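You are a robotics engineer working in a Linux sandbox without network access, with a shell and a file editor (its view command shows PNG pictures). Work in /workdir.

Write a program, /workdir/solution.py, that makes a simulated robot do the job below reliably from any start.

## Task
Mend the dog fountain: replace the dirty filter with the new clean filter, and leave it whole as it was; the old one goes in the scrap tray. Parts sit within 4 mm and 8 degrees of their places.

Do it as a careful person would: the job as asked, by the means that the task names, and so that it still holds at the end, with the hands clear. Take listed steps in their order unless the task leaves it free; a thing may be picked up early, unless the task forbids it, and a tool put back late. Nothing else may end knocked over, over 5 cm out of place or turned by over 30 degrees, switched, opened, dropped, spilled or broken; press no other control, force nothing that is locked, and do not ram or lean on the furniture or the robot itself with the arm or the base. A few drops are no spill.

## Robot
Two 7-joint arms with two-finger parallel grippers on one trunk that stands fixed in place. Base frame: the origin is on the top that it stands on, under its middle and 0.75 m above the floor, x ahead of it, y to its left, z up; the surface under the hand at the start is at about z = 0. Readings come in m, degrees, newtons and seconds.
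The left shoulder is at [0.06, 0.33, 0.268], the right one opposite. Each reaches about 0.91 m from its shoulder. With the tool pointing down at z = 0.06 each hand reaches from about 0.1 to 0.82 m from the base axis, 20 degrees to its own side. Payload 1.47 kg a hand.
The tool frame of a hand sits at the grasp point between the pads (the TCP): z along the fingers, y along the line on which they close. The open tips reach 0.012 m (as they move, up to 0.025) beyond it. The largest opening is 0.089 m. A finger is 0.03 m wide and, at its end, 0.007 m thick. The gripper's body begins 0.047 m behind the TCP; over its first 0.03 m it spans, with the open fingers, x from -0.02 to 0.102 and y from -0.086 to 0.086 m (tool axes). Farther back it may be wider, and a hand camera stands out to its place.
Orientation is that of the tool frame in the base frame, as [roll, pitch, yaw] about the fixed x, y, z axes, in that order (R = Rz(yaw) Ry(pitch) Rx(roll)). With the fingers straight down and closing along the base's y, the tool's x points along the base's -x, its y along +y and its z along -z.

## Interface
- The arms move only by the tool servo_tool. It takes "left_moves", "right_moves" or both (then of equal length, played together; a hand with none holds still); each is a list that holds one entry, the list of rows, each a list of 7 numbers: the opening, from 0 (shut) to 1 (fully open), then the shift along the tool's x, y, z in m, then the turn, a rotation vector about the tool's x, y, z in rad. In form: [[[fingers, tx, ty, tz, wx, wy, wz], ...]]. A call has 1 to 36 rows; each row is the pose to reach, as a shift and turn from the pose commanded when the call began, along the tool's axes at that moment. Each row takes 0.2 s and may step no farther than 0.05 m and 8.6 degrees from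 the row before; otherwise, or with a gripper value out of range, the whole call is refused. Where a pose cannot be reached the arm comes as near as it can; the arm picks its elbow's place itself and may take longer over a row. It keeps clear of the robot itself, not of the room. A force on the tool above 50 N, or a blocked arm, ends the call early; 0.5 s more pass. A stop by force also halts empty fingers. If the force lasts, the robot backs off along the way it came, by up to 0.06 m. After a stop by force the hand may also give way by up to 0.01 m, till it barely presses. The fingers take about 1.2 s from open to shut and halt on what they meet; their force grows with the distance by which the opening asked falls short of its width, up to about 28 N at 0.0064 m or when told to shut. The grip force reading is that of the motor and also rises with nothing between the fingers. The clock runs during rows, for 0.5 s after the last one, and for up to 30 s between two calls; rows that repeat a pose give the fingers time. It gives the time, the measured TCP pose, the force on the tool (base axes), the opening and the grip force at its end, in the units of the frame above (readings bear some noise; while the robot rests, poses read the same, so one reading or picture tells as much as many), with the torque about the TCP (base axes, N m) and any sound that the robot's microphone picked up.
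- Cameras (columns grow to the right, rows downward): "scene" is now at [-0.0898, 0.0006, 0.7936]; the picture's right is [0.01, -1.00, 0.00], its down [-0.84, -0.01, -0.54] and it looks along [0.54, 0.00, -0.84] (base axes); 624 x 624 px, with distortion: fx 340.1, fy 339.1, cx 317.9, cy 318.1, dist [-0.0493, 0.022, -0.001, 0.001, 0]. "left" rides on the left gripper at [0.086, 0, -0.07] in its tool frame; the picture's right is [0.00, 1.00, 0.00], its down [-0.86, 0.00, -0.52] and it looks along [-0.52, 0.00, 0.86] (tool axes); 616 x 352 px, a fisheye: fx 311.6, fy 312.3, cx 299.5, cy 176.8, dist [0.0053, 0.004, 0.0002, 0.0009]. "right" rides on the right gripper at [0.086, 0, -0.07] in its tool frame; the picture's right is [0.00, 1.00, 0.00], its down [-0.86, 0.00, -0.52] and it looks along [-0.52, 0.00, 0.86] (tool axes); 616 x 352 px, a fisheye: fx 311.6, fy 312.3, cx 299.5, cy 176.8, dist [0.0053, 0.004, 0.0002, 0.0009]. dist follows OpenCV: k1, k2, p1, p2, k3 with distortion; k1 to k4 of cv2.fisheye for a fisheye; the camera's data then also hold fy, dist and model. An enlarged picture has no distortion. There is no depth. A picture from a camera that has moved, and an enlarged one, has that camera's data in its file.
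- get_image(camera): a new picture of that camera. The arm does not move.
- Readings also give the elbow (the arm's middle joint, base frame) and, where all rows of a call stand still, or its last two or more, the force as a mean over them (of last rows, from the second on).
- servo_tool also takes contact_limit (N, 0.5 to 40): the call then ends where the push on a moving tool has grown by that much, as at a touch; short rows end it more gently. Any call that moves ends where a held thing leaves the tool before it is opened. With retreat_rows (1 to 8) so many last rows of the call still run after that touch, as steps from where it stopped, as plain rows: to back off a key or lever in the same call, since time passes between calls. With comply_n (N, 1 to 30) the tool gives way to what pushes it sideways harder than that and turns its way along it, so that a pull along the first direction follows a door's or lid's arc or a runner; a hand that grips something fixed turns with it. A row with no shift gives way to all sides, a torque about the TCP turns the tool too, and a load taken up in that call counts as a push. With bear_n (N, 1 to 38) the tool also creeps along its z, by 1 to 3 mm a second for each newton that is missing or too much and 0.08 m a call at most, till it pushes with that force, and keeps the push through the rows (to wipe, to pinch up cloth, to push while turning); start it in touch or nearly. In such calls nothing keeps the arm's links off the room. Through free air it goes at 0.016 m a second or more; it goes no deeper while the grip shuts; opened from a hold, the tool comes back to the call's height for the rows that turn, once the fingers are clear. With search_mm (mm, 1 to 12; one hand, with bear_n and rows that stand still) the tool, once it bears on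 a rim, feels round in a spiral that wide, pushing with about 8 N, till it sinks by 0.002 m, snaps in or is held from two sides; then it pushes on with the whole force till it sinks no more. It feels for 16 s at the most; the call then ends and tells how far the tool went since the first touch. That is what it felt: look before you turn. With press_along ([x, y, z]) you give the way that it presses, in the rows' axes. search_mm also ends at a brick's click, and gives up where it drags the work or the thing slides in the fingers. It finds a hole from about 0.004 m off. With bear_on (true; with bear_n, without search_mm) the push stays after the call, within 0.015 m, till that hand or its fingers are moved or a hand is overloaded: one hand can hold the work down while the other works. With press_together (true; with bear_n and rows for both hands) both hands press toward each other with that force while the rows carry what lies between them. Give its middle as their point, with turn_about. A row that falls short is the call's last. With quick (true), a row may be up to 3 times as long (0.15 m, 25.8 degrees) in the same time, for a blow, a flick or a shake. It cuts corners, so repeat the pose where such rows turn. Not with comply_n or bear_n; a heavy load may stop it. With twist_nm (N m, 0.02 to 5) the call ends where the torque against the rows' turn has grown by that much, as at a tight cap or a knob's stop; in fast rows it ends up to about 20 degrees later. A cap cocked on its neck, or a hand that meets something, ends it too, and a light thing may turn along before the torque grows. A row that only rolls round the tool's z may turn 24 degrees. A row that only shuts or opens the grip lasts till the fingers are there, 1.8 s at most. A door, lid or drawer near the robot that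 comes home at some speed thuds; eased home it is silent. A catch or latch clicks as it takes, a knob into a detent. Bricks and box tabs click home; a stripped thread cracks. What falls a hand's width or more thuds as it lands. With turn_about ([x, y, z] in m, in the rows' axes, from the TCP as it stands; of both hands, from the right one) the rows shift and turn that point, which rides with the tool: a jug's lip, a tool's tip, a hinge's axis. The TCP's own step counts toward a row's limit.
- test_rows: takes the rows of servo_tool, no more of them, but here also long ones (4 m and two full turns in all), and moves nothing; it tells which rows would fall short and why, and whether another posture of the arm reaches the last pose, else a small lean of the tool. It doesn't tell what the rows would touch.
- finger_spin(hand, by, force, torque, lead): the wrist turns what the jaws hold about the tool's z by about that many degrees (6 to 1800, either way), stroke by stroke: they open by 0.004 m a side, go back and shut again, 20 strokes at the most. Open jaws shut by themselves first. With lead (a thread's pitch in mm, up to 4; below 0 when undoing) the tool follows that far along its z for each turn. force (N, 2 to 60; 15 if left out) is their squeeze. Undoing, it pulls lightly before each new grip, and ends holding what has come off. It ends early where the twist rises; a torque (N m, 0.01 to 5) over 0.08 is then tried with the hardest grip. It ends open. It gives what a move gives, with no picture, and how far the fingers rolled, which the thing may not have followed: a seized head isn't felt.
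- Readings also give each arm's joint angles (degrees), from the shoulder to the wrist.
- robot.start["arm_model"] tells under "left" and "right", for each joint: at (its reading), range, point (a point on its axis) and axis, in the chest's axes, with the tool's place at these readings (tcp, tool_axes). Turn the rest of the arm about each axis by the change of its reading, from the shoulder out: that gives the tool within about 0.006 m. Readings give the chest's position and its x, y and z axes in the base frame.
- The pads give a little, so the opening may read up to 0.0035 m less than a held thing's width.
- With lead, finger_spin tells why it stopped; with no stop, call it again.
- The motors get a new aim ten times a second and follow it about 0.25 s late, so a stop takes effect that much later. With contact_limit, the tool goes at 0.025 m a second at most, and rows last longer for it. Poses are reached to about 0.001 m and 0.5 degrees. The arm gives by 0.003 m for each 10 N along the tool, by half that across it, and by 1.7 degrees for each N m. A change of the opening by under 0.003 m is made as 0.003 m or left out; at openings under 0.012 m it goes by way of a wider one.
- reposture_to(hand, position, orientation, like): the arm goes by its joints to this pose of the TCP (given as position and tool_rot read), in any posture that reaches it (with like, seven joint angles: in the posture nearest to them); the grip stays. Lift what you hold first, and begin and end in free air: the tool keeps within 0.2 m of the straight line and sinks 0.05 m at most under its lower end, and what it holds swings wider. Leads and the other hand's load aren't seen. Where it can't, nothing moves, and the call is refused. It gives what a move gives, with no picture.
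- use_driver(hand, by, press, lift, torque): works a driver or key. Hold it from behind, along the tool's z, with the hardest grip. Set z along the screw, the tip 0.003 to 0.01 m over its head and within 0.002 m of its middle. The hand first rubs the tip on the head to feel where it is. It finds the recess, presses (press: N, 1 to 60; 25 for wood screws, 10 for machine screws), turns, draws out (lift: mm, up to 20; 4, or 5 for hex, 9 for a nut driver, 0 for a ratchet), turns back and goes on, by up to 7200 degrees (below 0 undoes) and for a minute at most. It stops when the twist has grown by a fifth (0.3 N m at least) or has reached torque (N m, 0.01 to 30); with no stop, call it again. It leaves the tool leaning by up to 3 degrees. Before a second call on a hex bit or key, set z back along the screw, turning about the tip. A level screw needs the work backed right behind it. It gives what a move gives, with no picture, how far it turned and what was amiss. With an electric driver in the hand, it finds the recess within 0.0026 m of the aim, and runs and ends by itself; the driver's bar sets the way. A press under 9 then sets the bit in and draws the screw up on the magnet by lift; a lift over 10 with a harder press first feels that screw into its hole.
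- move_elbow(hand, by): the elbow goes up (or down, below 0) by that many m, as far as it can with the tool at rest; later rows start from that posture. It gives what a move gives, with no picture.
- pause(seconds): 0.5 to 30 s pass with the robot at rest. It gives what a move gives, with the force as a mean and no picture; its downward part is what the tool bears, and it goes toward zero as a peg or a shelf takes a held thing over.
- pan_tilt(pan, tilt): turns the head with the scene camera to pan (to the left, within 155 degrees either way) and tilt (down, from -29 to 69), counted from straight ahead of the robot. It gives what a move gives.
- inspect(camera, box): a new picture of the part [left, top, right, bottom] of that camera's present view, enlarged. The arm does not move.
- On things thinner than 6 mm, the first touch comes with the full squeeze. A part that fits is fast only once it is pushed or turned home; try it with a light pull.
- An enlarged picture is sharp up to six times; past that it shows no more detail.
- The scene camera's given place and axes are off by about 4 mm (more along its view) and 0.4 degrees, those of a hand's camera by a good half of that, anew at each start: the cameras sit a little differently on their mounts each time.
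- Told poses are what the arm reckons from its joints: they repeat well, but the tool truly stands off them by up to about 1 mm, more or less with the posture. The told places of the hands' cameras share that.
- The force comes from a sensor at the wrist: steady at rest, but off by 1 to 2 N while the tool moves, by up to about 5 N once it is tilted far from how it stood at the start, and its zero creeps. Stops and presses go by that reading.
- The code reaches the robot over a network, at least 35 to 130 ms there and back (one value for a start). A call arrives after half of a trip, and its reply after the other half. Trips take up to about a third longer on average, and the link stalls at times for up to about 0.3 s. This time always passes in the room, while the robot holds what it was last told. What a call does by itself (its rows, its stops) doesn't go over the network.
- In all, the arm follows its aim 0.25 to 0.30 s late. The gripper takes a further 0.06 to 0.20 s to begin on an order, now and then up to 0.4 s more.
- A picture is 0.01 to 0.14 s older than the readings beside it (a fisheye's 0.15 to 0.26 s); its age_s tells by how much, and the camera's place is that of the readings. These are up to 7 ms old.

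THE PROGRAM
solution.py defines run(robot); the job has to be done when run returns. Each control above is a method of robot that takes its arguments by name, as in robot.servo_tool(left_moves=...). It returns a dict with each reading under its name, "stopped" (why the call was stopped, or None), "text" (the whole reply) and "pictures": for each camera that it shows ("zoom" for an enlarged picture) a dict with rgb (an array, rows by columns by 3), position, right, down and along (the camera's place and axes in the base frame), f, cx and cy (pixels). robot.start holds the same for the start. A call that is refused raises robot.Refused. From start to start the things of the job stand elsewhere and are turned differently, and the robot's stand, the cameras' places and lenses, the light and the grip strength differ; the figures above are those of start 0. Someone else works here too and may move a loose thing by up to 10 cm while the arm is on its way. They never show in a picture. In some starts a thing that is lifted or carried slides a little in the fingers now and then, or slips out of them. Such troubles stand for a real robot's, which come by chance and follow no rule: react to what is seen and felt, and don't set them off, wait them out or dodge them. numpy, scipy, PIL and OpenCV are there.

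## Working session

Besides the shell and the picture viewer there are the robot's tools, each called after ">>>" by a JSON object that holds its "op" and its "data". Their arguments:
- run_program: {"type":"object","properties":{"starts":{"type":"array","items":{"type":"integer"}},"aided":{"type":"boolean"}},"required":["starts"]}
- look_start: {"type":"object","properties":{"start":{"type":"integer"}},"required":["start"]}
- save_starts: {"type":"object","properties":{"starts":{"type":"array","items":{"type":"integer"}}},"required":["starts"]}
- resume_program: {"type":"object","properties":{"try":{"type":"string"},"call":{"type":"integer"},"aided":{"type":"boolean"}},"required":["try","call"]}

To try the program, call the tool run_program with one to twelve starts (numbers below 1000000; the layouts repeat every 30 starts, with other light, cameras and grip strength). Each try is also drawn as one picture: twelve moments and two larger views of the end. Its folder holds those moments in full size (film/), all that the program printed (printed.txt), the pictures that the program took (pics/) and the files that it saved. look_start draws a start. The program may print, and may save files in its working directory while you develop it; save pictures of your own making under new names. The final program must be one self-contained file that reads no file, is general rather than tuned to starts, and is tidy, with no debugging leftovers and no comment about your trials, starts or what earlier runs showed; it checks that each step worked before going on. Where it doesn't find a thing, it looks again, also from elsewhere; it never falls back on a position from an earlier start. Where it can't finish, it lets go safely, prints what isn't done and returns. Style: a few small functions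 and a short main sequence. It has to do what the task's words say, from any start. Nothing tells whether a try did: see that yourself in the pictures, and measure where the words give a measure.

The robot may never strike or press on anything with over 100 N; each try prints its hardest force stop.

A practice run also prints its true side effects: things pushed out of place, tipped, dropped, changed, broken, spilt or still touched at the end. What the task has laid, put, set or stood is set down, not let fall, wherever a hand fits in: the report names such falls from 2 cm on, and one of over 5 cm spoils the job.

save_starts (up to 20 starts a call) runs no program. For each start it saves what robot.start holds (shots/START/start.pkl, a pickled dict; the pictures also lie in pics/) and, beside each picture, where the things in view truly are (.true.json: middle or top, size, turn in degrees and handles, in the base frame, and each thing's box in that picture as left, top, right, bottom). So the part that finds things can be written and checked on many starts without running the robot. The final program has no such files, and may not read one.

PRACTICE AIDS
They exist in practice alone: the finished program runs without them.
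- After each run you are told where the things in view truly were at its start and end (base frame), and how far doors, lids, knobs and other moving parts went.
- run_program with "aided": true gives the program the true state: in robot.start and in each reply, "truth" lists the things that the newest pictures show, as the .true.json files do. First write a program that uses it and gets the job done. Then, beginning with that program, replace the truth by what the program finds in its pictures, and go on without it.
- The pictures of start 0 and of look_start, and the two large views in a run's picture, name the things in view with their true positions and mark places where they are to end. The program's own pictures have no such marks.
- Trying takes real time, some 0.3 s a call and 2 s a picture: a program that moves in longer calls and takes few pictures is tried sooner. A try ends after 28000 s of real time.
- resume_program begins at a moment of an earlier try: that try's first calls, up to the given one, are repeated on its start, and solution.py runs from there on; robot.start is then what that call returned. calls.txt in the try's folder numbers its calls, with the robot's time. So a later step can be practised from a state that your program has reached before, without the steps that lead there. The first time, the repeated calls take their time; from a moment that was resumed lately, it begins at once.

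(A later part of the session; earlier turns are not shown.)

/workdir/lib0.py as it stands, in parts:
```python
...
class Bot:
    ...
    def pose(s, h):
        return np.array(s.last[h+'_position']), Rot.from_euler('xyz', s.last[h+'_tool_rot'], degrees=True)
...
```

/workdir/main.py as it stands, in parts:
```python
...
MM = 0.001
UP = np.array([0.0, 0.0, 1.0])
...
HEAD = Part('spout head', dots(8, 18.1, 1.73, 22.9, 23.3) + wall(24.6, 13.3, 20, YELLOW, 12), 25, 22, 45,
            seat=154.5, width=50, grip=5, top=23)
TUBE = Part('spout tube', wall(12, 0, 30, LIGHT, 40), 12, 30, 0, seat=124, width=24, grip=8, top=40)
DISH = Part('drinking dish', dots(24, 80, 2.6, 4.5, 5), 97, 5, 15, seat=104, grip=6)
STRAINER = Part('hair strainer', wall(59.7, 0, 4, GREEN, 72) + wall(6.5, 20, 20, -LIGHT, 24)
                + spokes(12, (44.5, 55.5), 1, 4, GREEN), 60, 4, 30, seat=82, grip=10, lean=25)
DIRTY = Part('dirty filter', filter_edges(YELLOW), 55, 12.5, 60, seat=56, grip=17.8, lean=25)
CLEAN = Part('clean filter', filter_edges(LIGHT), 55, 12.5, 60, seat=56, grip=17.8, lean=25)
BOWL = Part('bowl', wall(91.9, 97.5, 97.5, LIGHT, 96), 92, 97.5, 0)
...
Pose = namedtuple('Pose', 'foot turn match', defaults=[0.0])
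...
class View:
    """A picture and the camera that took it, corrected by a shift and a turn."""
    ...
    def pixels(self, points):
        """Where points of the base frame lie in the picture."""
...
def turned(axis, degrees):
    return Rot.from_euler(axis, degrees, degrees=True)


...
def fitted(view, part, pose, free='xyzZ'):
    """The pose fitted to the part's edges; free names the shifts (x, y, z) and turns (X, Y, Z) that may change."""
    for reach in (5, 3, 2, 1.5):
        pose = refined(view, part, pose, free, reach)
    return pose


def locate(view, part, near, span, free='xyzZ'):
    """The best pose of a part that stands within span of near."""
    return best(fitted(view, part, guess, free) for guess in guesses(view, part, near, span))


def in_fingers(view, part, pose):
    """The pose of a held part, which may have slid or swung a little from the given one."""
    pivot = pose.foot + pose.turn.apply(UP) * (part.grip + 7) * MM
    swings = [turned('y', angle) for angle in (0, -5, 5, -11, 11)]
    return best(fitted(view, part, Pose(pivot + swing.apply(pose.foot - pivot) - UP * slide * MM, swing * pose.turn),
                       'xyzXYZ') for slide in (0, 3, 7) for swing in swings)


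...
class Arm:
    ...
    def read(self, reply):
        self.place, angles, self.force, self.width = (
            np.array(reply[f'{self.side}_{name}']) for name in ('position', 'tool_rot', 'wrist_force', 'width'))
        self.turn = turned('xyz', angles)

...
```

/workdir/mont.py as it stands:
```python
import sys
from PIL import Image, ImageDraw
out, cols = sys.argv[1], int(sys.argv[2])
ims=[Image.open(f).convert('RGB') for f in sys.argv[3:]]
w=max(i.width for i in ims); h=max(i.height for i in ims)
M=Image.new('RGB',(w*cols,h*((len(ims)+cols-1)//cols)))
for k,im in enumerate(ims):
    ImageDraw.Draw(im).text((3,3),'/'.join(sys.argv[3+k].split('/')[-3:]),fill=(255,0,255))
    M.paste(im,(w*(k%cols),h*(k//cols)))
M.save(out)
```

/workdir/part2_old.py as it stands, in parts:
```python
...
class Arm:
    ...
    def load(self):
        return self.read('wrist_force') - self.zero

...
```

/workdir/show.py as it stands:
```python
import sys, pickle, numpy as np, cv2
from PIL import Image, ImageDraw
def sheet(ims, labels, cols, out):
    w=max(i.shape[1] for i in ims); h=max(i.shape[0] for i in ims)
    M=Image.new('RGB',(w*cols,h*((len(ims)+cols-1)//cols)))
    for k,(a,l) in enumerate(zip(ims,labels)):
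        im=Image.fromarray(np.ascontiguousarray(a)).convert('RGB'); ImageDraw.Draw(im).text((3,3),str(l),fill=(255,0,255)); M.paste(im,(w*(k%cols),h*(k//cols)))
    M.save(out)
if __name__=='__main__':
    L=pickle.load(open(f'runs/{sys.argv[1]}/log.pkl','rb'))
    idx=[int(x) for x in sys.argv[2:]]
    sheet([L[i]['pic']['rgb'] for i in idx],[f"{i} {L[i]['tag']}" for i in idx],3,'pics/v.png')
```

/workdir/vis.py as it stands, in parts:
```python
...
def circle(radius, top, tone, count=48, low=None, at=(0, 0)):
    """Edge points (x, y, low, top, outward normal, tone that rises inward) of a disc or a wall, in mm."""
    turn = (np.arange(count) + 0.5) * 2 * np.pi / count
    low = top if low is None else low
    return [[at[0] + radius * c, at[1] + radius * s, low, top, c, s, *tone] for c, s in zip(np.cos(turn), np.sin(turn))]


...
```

>>> {"op": "resume_program", "data": {"try": "runs/016_start6", "call": 158, "aided": true}}

```text
start 6: the program ran to its end; ended at 203 s after 11 calls; force stops 0; side effects: fountain spout is still touched; fountain dish is still touched; picture: runs/019_start6/film.png
truly, at the start (base frame, m): clean filter middle [0.373, 0.256, 0.019], turned -88.0 degrees; drinking dish middle [0.336, 0.0, 0.114], turned -90.0 degrees; spout tube middle [0.336, 0.0, 0.144], turned -90.0 degrees; spout head middle [0.336, 0.0, 0.166], turned -90.0 degrees; fountain scrap top [0.436, -0.36, 0.01], turned -90.0 degrees; dog fountain middle [0.336, 0.0, 0.077], turned -90.0 degrees; grey work board middle [0.366, 0.0, 0.003], turned -90.0 degrees
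truly, at the end (base frame, m): clean filter middle [0.373, 0.256, 0.019], turned -88.0 degrees; drinking dish middle [0.336, 0.0, 0.114], turned -87.0 degrees; spout tube middle [0.337, 0.0, 0.159], turned -93.0 degrees; spout head middle [0.478, 0.16, 0.018], turned -90.0 degrees; dog fountain middle [0.337, 0.001, 0.077], turned -90.0 degrees; grey work board middle [0.366, 0.0, 0.003], turned -90.0 degrees; scrap tray middle [0.436, -0.36, 0.019], turned -90.0 degrees; yellow t-shirt middle [0.692, -0.009, 0.032], its own corners (two of the hem, then the upper outer ends) [[0.771, -0.005, 0.001], [0.699, -0.013, 0.001], [0.643, 0.089, 0.001], [0.747, -0.086, 0.001]], the middle of its top edge [0.608, 0.013, 0.005], 21% lying open
```

```bash
cd /workdir && cat runs/019_start6/debug.txt | cut -c1-420; python - <<'E'
import pickle
st=pickle.load(open('shots/6/start.pkl','rb'))
for h in ('left','right'):
    m=st['arm_model'][h]; print(h, m if not isinstance(m,dict) else {k:(v if k!='joints' else [(j['at'],j['range']) for j in v]) for k,v in m.items()})
E
```

```text
time: 198.2
left_position: [0.335, 0.0012, 0.1661]
left_tool_rot: [180.0, 0.1, 180.0]
left_wrist_force: [1.3, -1.1, 1.2]
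left_ft_torque: [-0.08, 0.09, 0.0]
left_width: 0.0241
left_gripper_force: 27.5
left_joint angles: [123.4, -10.9, -71.5, 131.3, -13.1, 52.9, -119.7]
left_elbow: [0.1231, 0.3349, 0.559]
right_position: [0.3369, -0.0887, 0.1281]
right_tool_rot: [135.0, 0.1, 179.9]
right_wrist_force: [0.1, 0.0, 0.8]
right_ft_torque: [0.06, -0.04, -0.03]
right_width: 0.0
right_gripper_force: 17.8
right_joint angles: [93.1, -53.0, -85.9, 164.7, -31.6, 15.8, -143.3]
right_elbow: [0.1249, -0.559, 0.4471]
left joints allow a turn about the tool's z of: [90.0, -300.0]
chest position: [0.0, -0.0, 0.268]
chest axes: [[1.0, 0.0, 0.0], [0.0, 1.0, 0.0], [0.0, 0.0, 1.0]]
head pan, tilt: [-8.3, 58.4]
198.2 L [335.    1.2 166.1] [1.3, -1.1, 1.2] R [336.9 -88.7 128.1] [0.1, 0.0, 0.8] 0.0 None [([0.336, 0.0, 0.114], -87.0, 0), ([0.337, 0.001, 0.077], -90.0, 0)]
200.0 L [335.4   0.1 168.7] [-0.9, 1.3, 0.5] R [336.6 -88.6 128. ] [-0.1, 0.1, 0.0] 0.0 None [([0.336, 0.0, 0.114], -87.0, 0), ([0.337, 0.001, 0.077], -90.0, 0)]
200.8 L [335.5   0.3 169.7] [0.1, 0.7, 0.1] R [336.6 -88.6 128. ] [-0.4, -0.2, 0.1] 0.0 None [([0.336, 0.0, 0.114], -87.0, 0), ([0.337, 0.001, 0.077], -90.0, 0)]
201.7 L [335.5   0.3 170.7] [0.2, 0.7, 0.1] R [336.6 -88.6 128. ] [-0.4, -0.2, 0.0] 0.0 None [([0.336, 0.0, 0.114], -87.0, 0), ([0.337, 0.001, 0.077], -90.0, 0)]
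202.5 L [335.3   0.  171.7] [0.5, 0.5, 0.0] R [336.6 -88.6 128. ] [-0.3, -0.2, 0.1] 0.0 None [([0.336, 0.0, 0.114], -87.0, 0), ([0.337, 0.001, 0.077], -90.0, 0)]
left {'at': [87.62, -33.09, -49.1, 113.38, -24.35, 89.71, -136.31], 'range': [[-175.0, 175.0], [-116.0, 118.0], [-175.0, 175.0], [-3.0, 181.0], [-175.0, 175.0], [-95.0, 178.0], [-175.0, 175.0]], 'point': [[0.06, 0.33, 0.0], [0.06, 0.33, 0.0], [0.0534, 0.4898, 0.2455], [0.0942, 0.4627, 0.2643], [0.3642, 0.249, 0.3334], [0.3642, 0.249, 0.3334], [0.4191, 0.1964, 0.2364]], 'axis': [[0.0, 0.0, -1.0], [0.9991, 0.0415, 0.0], [0.0226, -0.5455, -0.8378], [0.628, 0.6599, -0.4126], [-0.723, 0.6908, 0.0044], [0.6908, 0.723, -0.0003], [-0.0002, 0.0007, 1.0]], 'slides': [False, False, False, False, False, False, False], 'tcp': [0.4192, 0.1963, 0.0866], 'tool_axes': [[-1.0, 0.0, -0.0002], [0.0, 1.0, -0.0007], [0.0002, -0.0007, -1.0]]}
right {'at': [70.33, -24.97, -27.78, 102.45, -11.41, 99.71, -137.18], 'range': [[-175.0, 175.0], [-116.0, 118.0], [-175.0, 175.0], [-3.0, 181.0], [-175.0, 175.0], [-95.0, 178.0], [-175.0, 175.0]], 'point': [[0.06, -0.33, 0.0], [0.06, -0.33, 0.0], [0.0184, -0.4465, 0.2657], [0.0556, -0.415, 0.2853], [0.3043, -0.2056, 0.4181], [0.3043, -0.2056, 0.4181], [0.3599, -0.1538, 0.3211]], 'axis': [[0.0, 0.0, 1.0], [-0.9417, 0.3365, 0.0], [-0.142, -0.3974, 0.9066], [-0.6909, 0.6957, 0.1967], [0.7228, 0.67, 0.1692], [-0.68, 0.7332, 0.0017], [-0.0008, 0.0016, -1.0]], 'slides': [False, False, False, False, False, False, False], 'tcp': [0.3598, -0.1536, 0.1713], 'tool_axes': [[-1.0, -0.0005, 0.0008], [-0.0005, 1.0, 0.0016], [-0.0008, 0.0016, -1.0]]}
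```

```bash
cd /workdir && python mont.py pics/v.png 2 runs/018_start6/pics/190_left.png runs/018_start6/pics/192_right.png $(ls runs/019_start6/pics/*_left.png | head -1) runs/019_start6/pics/*_right.png && python -c "
from PIL import Image
i=Image.open('pics/v.png'); i.resize((int(i.width*1.5),int(i.height*1.5)),Image.LANCZOS).save('pics/v.png')"
```

```text
(no output)
```

View /workdir/pics/v.png

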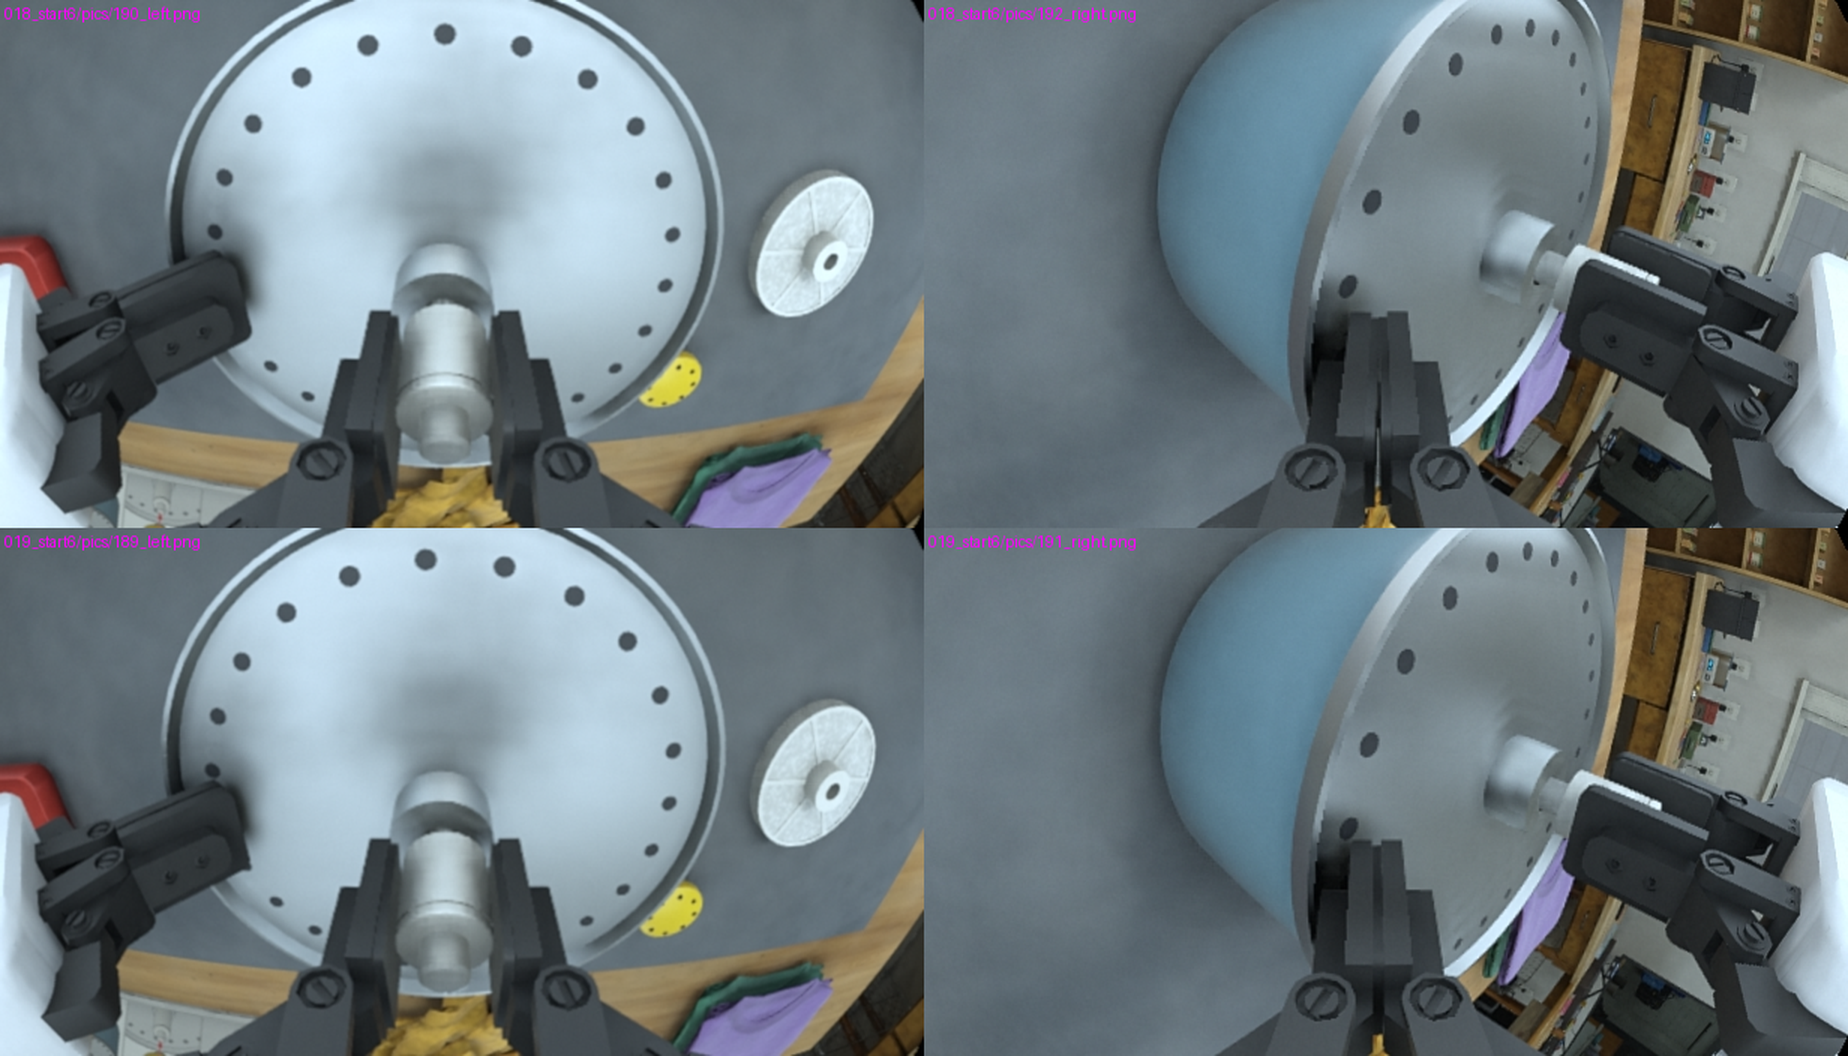

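```bash
cd /workdir && awk '$1>=846 && $1<=918' runs/016_start6/trace.txt | cut -c1-100 | awk 'NR<16 || NR>40'; cat > ov.py <<'E'
import pickle,sys
from main import *
from show import sheet
np.set_printoptions(linewidth=200,suppress=True,precision=1)
def draw(v,part,pose,im=None,k=1):
    im=cv2.resize(v.lens['rgb'],None,fx=k,fy=k,interpolation=cv2.INTER_CUBIC) if im is None else im
    E=np.array(part.edges); eye=pose.turn.inv().apply(v.eye-pose.foot)/MM
    facing=((eye[:2]-E[:,:2])*E[:,4:6]).sum(1)>0
    for u in v.pixels(pose.foot+pose.turn.apply(np.c_[E[:,:2],np.where(facing,E[:,2],E[:,3])]*MM)):
        if np.all(np.isfinite(u)) and abs(u).max()<2000: cv2.circle(im,(int(round((u[0]+.5)*k-.5)),int(round((u[1]+.5)*k-.5))),1,(255,0,255),-1)
    return im
E
python - <<'E'
from ov import *
L=pickle.load(open('runs/016_start6/log.pkl','rb'))
ims=[];lab=[]
for i in (51,52,54,59,60,61):
    v=View(L[i]['pic']); 
    for free in ('xyz',):
        p=locate(v,BOWL,np.array([.336,0,.006]),0.03,free); print(i,free,p.foot*1000,round(p.match,2))
    ims.append(draw(v,BOWL,p,k=1.5)); lab.append(i)
sheet(ims,lab,2,'pics/v.png')
E
```

```text
846 956.2 l [336.2  -0.3 194.4] [179.7, 0.1, 179.8] F [0.0, 2.6, 22.3] w 0.0502  
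847 957.0 l [335.5   0.7 190.6] [179.9, 0.0, 179.7] F [3.2, -1.5, 12.1] w 0.0502  
848 957.8 l [335.5   0.7 190.6] [179.9, 0.0, 179.7] F [3.6, -2.5, 10.6] w 0.0502  
849 958.5 l [335.5   0.6 190.6] [179.8, -0.1, 179.8] F [2.2, -0.8, 10.1] w 0.0502  
850 959.3 l [335.5   0.6 190.6] [179.7, -0.1, 179.8] F [2.7, -1.6, 8.1] w 0.0502  
851 960.1 l [335.5   0.6 190.6] [179.7, -0.1, 179.8] F [3.5, -2.3, 6.3] w 0.0502  
852 960.9 l [335.6   0.5 190.6] [179.5, -0.3, 179.8] F [2.1, -0.2, 5.6] w 0.0502  
853 961.7 l [335.6   0.5 190.6] [179.5, -0.3, 179.8] F [2.5, -0.9, 3.8] w 0.0502  
854 962.5 l [335.6   0.5 190.6] [179.5, -0.3, 179.8] F [3.1, -1.7, 2.0] w 0.0502  
855 963.3 l [335.5   0.5 190.6] [179.4, -0.3, 179.8] F [3.6, -2.5, -0.1] w 0.0502  
856 964.1 l [335.6   0.4 190.6] [179.3, -0.5, 179.8] F [2.0, -1.0, -1.4] w 0.0502  
857 964.9 l [335.6   0.4 190.8] [179.2, -0.5, 179.8] F [2.1, -1.0, -4.1] w 0.0502  
858 965.7 l [336.1   0.2 191.7] [179.2, -0.5, 179.8] F [1.5, -0.7, -5.4] w 0.0502  
859 966.5 l [336.3  -0.4 195.2] [179.3, -0.5, 179.8] F [1.3, 0.2, 0.4] w 0.0502  
860 967.3 l [336.1  -0.  195.8] [179.2, -0.5, 179.8] F [0.9, 0.0, 0.4] w 0.0502  
887 989.8 l [340.2   0.1 197.7] [178.9, -5.5, -179.8] F [1.3, 0.2, 0.2] w 0.0502  
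888 990.6 l [340.    0.1 196.3] [178.9, -5.5, -179.8] F [1.1, 0.3, 0.2] w 0.0502  
889 991.4 l [339.8   0.3 195.3] [178.9, -5.5, -179.8] F [1.4, 0.4, 0.2] w 0.0502  
890 992.2 l [339.8   0.2 194.8] [178.9, -5.5, -179.8] F [1.0, 0.2, 1.2] w 0.0502  
891 993.0 l [339.9   0.1 194.8] [178.9, -5.6, -179.8] F [0.7, 0.8, 2.9] w 0.0502  
892 993.8 l [339.9  -0.  194.8] [178.9, -5.6, -179.8] F [0.0, 1.7, 5.1] w 0.0502  
893 994.6 l [340.2   0.2 194.6] [179.0, -5.6, -179.9] F [-0.6, 0.7, 6.4] w 0.0502  
894 995.4 l [340.1   0.1 194.6] [178.9, -5.5, -179.8] F [0.5, 2.5, 8.2] w 0.0502  
895 996.2 l [340.1   0.2 194.6] [179.1, -5.5, -179.8] F [0.1, 1.1, 9.5] w 0.0502  
896 997.0 l [340.2   0.2 194.6] [179.1, -5.5, -179.9] F [-0.1, 1.6, 11.6] w 0.0502  
897 997.7 l [340.6   0.1 194.1] [179.1, -5.5, -179.9] F [0.0, 2.0, 12.4] w 0.0502  
898 998.5 l [340.5  -0.2 193.8] [179.1, -5.5, -179.9] F [-0.4, 2.4, 12.8] w 0.0502  
899 999.3 l [341.1  -0.1 193.2] [179.0, -5.5, -179.8] F [0.8, 3.0, 15.1] w 0.0502  
900 1000.1 l [341.2  -0.  193.1] [179.0, -5.7, -179.8] F [0.3, 0.7, 13.8] w 0.0502  
901 1000.9 l [340.5   0.  190.6] [179.1, -5.6, -179.8] F [0.9, -0.3, 12.0] w 0.0502  
902 1001.7 l [340.5   0.  190.5] [179.1, -5.6, -179.8] F [0.5, 0.3, 13.6] w 0.0502  
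903 1002.5 l [340.5   0.  190.3] [179.1, -5.6, -179.9] F [-0.2, 0.8, 15.3] w 0.0502  
904 1003.3 l [340.7  -0.1 189.8] [179.1, -5.6, -179.9] F [-0.8, 1.6, 17.2] w 0.0502  
905 1004.1 l [340.7  -0.1 189.8] [179.1, -5.5, -179.8] F [0.4, 1.7, 17.4] w 0.0502  
906 1004.9 l [340.7  -0.1 189.5] [179.1, -5.6, -179.9] F [-1.2, 2.6, 19.1] w 0.0502  
907 1005.7 l [340.7   0.  189.4] [179.3, -5.5, -179.9] F [-0.7, 1.5, 20.2] w 0.0502  
908 1006.5 l [340.9   0.  189.2] [179.3, -5.5, -179.9] F [-0.6, 1.9, 21.7] w 0.0502  
909 1007.3 l [340.9   0.  189.2] [179.4, -5.4, -179.8] F [0.6, 1.7, 21.6] w 0.0502  
910 1008.1 l [341.1   0.  188.9] [179.4, -5.3, -179.8] F [0.2, 2.2, 23.3] w 0.0502  
911 1008.9 l [341.2   0.  188.8] [179.4, -5.3, -179.9] F [-0.5, 3.2, 25.5] w 0.0502  
912 1009.7 l [340.9   0.3 188.8] [179.6, -5.1, -179.8] F [7.2, -5.8, 8.0] w 0.0502  
913 1010.5 l [341.    0.2 188.8] [179.4, -5.2, -179.8] F [4.8, -4.3, 5.9] w 0.0502  
914 1011.2 l [341.1   0.1 188.8] [179.2, -5.4, -179.8] F [4.0, -3.2, 3.3] w 0.0502  
915 1012.0 l [341.1  -0.1 188.8] [179.0, -5.5, -179.8] F [2.6, -1.0, 3.1] w 0.0502  
916 1012.9 l [341.1   0.  188.9] [178.9, -5.6, -179.8] F [3.2, -2.2, 1.2] w 0.0502  
917 1013.6 l [341.1   0.  188.9] [178.9, -5.6, -179.8] F [3.2, -2.2, 1.0] w 0.0502  
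918 1014.8 l [340.4   0.5 188.2] [178.4, -5.5, -179.8] F [1.2, 0.5, 0.1] w 0.07  
51 xyz [334.4  -0.5   4.5] 0.46
52 xyz [335.3  -1.1   4.8] 0.59
54 xyz [336.1   0.1   4.8] 0.61
59 xyz [332.3   0.7   6.2] 0.5
60 xyz [333.1   1.    7.4] 0.64
61 xyz [333.    1.3   7.5] 0.66
```

View /workdir/pics/v.png

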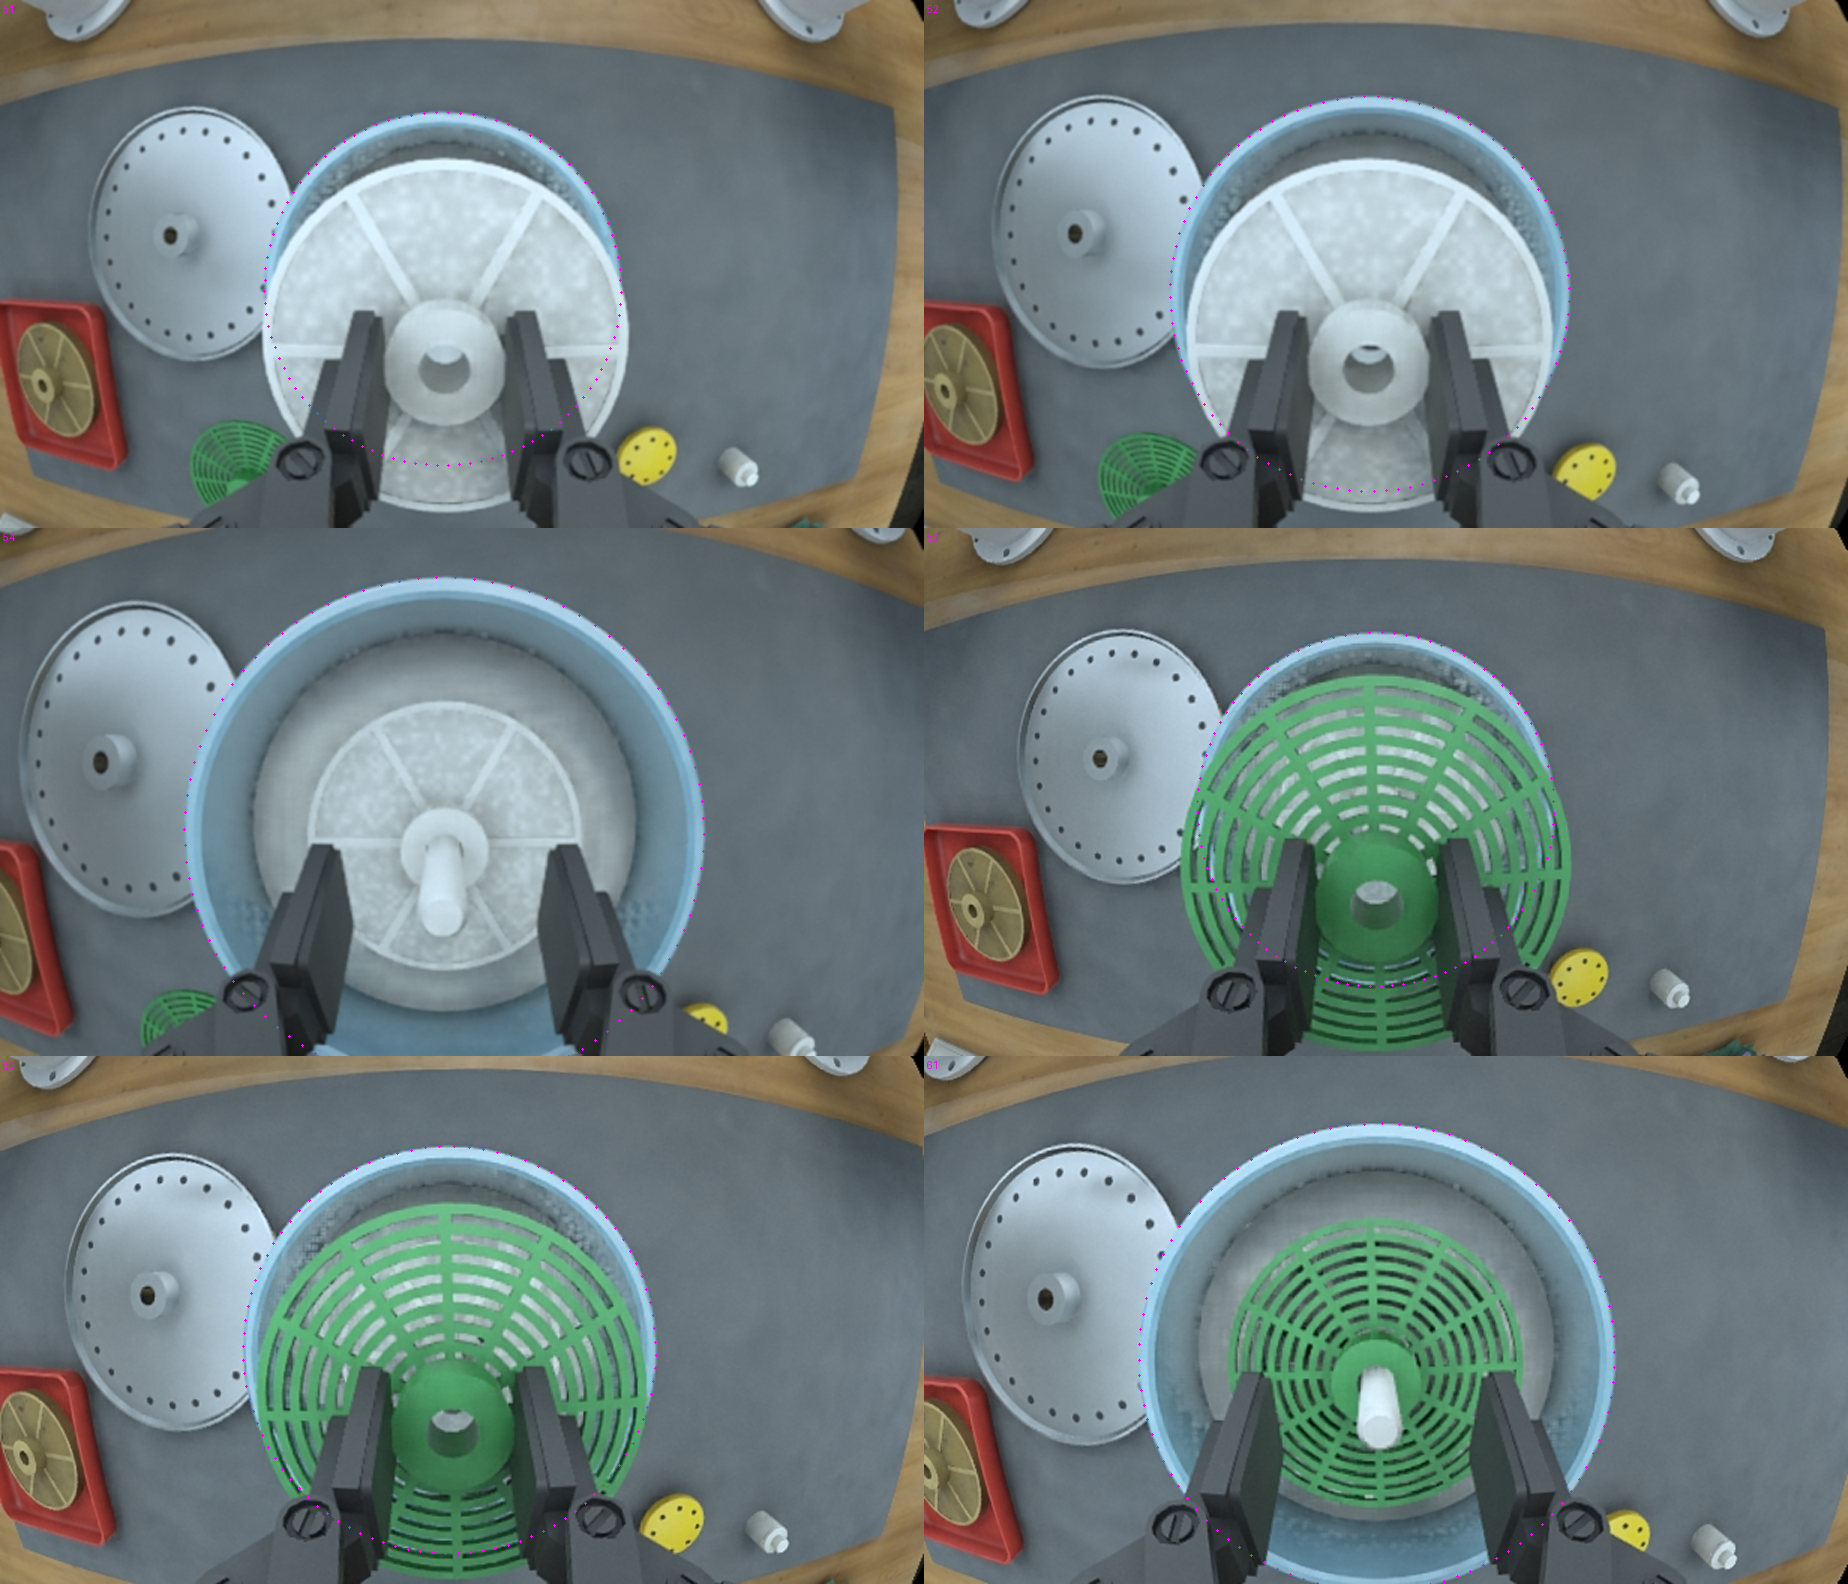

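```bash
cd /workdir && cat > holdcheck.py <<'E'
from ov import *
import re
for run in sys.argv[1:]:
    L=pickle.load(open(f'runs/{run}/log.pkl','rb'))
    TR=[]
    for l in open(f'runs/{run}/trace.txt'):
        m=re.match(r'(\d+) \S+ (\w) \[(.*?)\] \[(.*?)\] F \[.*?\] w (\S+)',l)
        TR.append((int(m[1]),m[2],np.array(m[3].split(),float)/1000,np.array(m[4].split(','),float),float(m[5])))
    cam={}
    D=open(f'runs/{run}/debug.txt').read()
    for m in re.finditer(r'camera (\w+) \[(.*?)\] \[(.*?)\]',D): cam[m[1]]=(np.array(m[2].split(),float)/1000,Rot.from_rotvec(np.array(m[3].split(),float)/10,degrees=True))
    print(run,{k:(v[0]*1000,v[1].as_rotvec(degrees=True)*10) for k,v in cam.items()})
    P={p.name:p for p in (HEAD,TUBE,DISH,STRAINER,DIRTY,CLEAN)}
    for i,e in enumerate(L):
        t=[x for x in TR if x[0]<int(e['tag']) and x[1]==e['side'][0]]
        if not t: continue
        _,_,p,r,w=t[-1]; R=turned('xyz',r)
        for n,part in P.items():
            if n in e['truth'] and abs(w*1000-part.width)<1.5 and np.linalg.norm(np.array(e['truth'][n]['centre'])-p)<0.04:
                tr=e['truth'][n]; c=cam[e['side']]; v=View(e['pic'],R.apply(c[0]),R*c[1]*R.inv())
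                g=Pose(np.array(tr['centre'])-UP*tr['size'][2]/2,turned('z',tr['yaw']))
                q=in_fingers(v,part,g) if part is not TUBE else fitted(v,part,g,'xyz')
                pad=q.foot+q.turn.apply(UP)*(part.grip+8)*MM
                print(i,e['side'][0],n[:14].ljust(14),'pad in tool',R.inv().apply(pad-p)*1000,'foot y %.1f'%(R.inv().apply(q.foot-p)[1]*1000),'roll %.1f'%np.degrees(R.inv().apply(q.turn.apply(UP))[1]),'pitch %.1f'%np.degrees(q.turn.apply(UP)[0]),'m %.2f'%q.match,'true c',R.inv().apply(np.array(tr['centre'])-p)*1000,tr['tilt'])
E
python holdcheck.py 016_start6 016_start1
```

```text
016_start6 {'left': (array([ 0.1,  1.3, -1.1]), array([-0.6, -3.4, -0.3])), 'right': (array([-1.3, -1.1,  2.3]), array([-1.1, -2.9, -0.5]))}
11 l spout head     pad in tool [-0.1  1.2 17.6] foot y 1.2 roll 0.4 pitch -1.2 m 1.00 true c [-0.1  0.5 19.8] 0
12 l spout head     pad in tool [-0.3  1.2 17.9] foot y 1.0 roll 0.5 pitch -0.9 m 1.00 true c [-1.   0.6 18.9] 0
18 l spout tube     pad in tool [-3.5  1.2 18.3] foot y 1.2 roll 0.1 pitch 0.0 m 0.72 true c [-1.8  0.4 12.9] 0
19 l spout tube     pad in tool [-2.2  1.1 16.8] foot y 1.1 roll 0.1 pitch 0.0 m 0.69 true c [-2.3  0.6 12.4] 0
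25 r drinking dish  pad in tool [ 0.4  0.1 17.7] foot y 0.0 roll 0.2 pitch 0.1 m 0.82 true c [-1.3 -0.3 21.1] 0
26 r drinking dish  pad in tool [ 0.8 -0.5 17.8] foot y -0.5 roll 0.0 pitch -0.3 m 0.73 true c [-1.6 -0.7 21. ] 0
32 r hair strainer  pad in tool [-0.9 -0.8 18.6] foot y -0.6 roll -0.4 pitch 1.0 m 0.65 true c [-4.1 -0.5 24.3] 0
33 r hair strainer  pad in tool [-0.3 -0.4 18.8] foot y -0.4 roll -0.2 pitch -0.6 m 0.65 true c [-5.3 -0.3 24.1] 1
39 r dirty filter   pad in tool [-0.6 -0.4 17.8] foot y -0.5 roll 0.2 pitch 0.4 m 0.60 true c [-6.3 -0.4 28.2] 0
40 r dirty filter   pad in tool [-0.1 -0.4 17.5] foot y -0.6 roll 0.4 pitch 0.0 m 0.53 true c [-6.3 -0.4 28.2] 0
41 r dirty filter   pad in tool [-0.  -0.4 17.7] foot y -0.6 roll 0.3 pitch 0.3 m 0.43 true c [-6.5 -1.5 28.4] 0
51 l clean filter   pad in tool [-0.   1.5 17.9] foot y 1.4 roll 0.3 pitch 0.1 m 0.75 true c [-5.5  0.5 29.7] 0
52 l clean filter   pad in tool [-0.3  0.9 17.3] foot y 0.7 roll 0.4 pitch 0.2 m 0.75 true c [-5.2  0.3 29.5] 0
53 l clean filter   pad in tool [-0.2  0.9 17.6] foot y 0.8 roll 0.3 pitch -0.3 m 0.76 true c [-5.   0.2 30.3] 0
59 r hair strainer  pad in tool [-1.  -0.4 18.7] foot y -0.5 roll 0.3 pitch 0.3 m 0.57 true c [-5.3 -0.6 24.4] 0
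60 r hair strainer  pad in tool [-1.  -0.2 18.5] foot y -0.2 roll -0.1 pitch 0.3 m 0.63 true c [-5.1  0.  24.5] 0
66 r drinking dish  pad in tool [ 0.2 -0.5 17. ] foot y -0.5 roll -0.0 pitch 0.3 m 0.71 true c [-1.9  0.  20.9] 0
67 r drinking dish  pad in tool [ 0.5 -0.4 17.1] foot y -0.4 roll -0.1 pitch -0.0 m 0.72 true c [-0.9 -0.5 21.1] 0
73 l spout tube     pad in tool [-0.8  1.1 16.9] foot y 1.2 roll -0.3 pitch 0.0 m 0.55 true c [-0.1  0.7 12.6] 0
74 l spout tube     pad in tool [-2.1  0.9 19.2] foot y 1.1 roll -0.8 pitch 0.0 m 0.35 true c [ 0.2 -0.1 13. ] 1
80 l spout head     pad in tool [ 0.5  1.  18.2] foot y 0.8 roll 1.1 pitch -0.4 m 0.94 true c [-0.3  0.6 19.7] 1
81 l spout head     pad in tool [ 0.4  1.2 17.9] foot y 1.0 roll 1.0 pitch 0.8 m 0.93 true c [-0.2  0.5 19.7] 1
82 l spout head     pad in tool [ 0.5  1.1 17.6] foot y 0.8 roll 1.0 pitch -5.4 m 0.97 true c [-0.1  0.3 19.8] 5
016_start1 {'left': (array([-0.4, -1. ,  2.1]), array([ 0.2, -0.2,  0.1])), 'right': (array([-0.7,  0.8, -0.8]), array([-0.4,  0.2, -0.2]))}
11 l spout head     pad in tool [ 0.3 -0.  17.2] foot y -0.1 roll 0.1 pitch -0.2 m 1.00 true c [ 0.2  0.2 19.1] 0
12 l spout head     pad in tool [ 0.2 -0.4 17.2] foot y -0.5 roll 0.3 pitch 0.2 m 1.00 true c [ 0.2  0.2 19.1] 1
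18 r drinking dish  pad in tool [-0.8  1.  14.6] foot y 0.8 roll 0.9 pitch -0.5 m 0.81 true c [-2.   0.1 18.4] 1
19 r drinking dish  pad in tool [-0.6  0.8 14.7] foot y 0.6 roll 0.7 pitch 0.3 m 0.86 true c [-1.5  0.1 18.7] 0
25 r hair strainer  pad in tool [-1.4  0.6 18.5] foot y 0.6 roll -0.2 pitch 0.5 m 0.68 true c [-4.5 -0.1 26.7] 0
26 r hair strainer  pad in tool [-1.4  0.5 18.4] foot y 0.7 roll -0.4 pitch -0.4 m 0.73 true c [-5.2  0.4 26.2] 1
32 r dirty filter   pad in tool [-1.7  0.6 17.4] foot y 0.7 roll -0.2 pitch -0.4 m 0.61 true c [-7.9 -0.3 29.4] 0
33 r dirty filter   pad in tool [-2.   0.7 18.4] foot y 1.0 roll -0.5 pitch 0.9 m 0.54 true c [-6.9  0.  29.7] 0
34 r dirty filter   pad in tool [-1.   0.8 17. ] foot y 0.8 roll 0.1 pitch -0.3 m 0.55 true c [-7.5 -0.3 29.5] 1
41 l clean filter   pad in tool [ 0.1  0.  17.8] foot y 0.3 roll -0.7 pitch -0.0 m 0.76 true c [-3.7  0.1 31. ] 0
42 l clean filter   pad in tool [-0.5  0.2 17.5] foot y 0.6 roll -0.7 pitch 0.1 m 0.84 true c [-4.3 -0.2 31. ] 0
48 r hair strainer  pad in tool [-0.7  0.7 18.1] foot y 0.5 roll 0.8 pitch -0.1 m 0.60 true c [-4.2  0.2 25.5] 0
49 r hair strainer  pad in tool [-0.6  0.7 17.8] foot y 0.5 roll 0.5 pitch -0.2 m 0.70 true c [-3.8  0.3 25.1] 0
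55 r drinking dish  pad in tool [-0.   1.2 22.4] foot y 1.1 roll 0.3 pitch 0.1 m 0.80 true c [-0.5 -0.1 26. ] 0
56 r drinking dish  pad in tool [-0.1  0.4 22.7] foot y 0.4 roll 0.2 pitch -0.2 m 0.85 true c [-0.2 -0.5 25.7] 0
62 l spout head     pad in tool [ 0.3  0.3 17.8] foot y 0.2 roll 0.4 pitch 0.4 m 0.92 true c [ 0.4  0.5 20. ] 1
63 l spout head     pad in tool [-0.1 -0.2 17.8] foot y -0.3 roll 0.5 pitch -0.3 m 0.92 true c [ 0.5  0.3 19.4] 0
```

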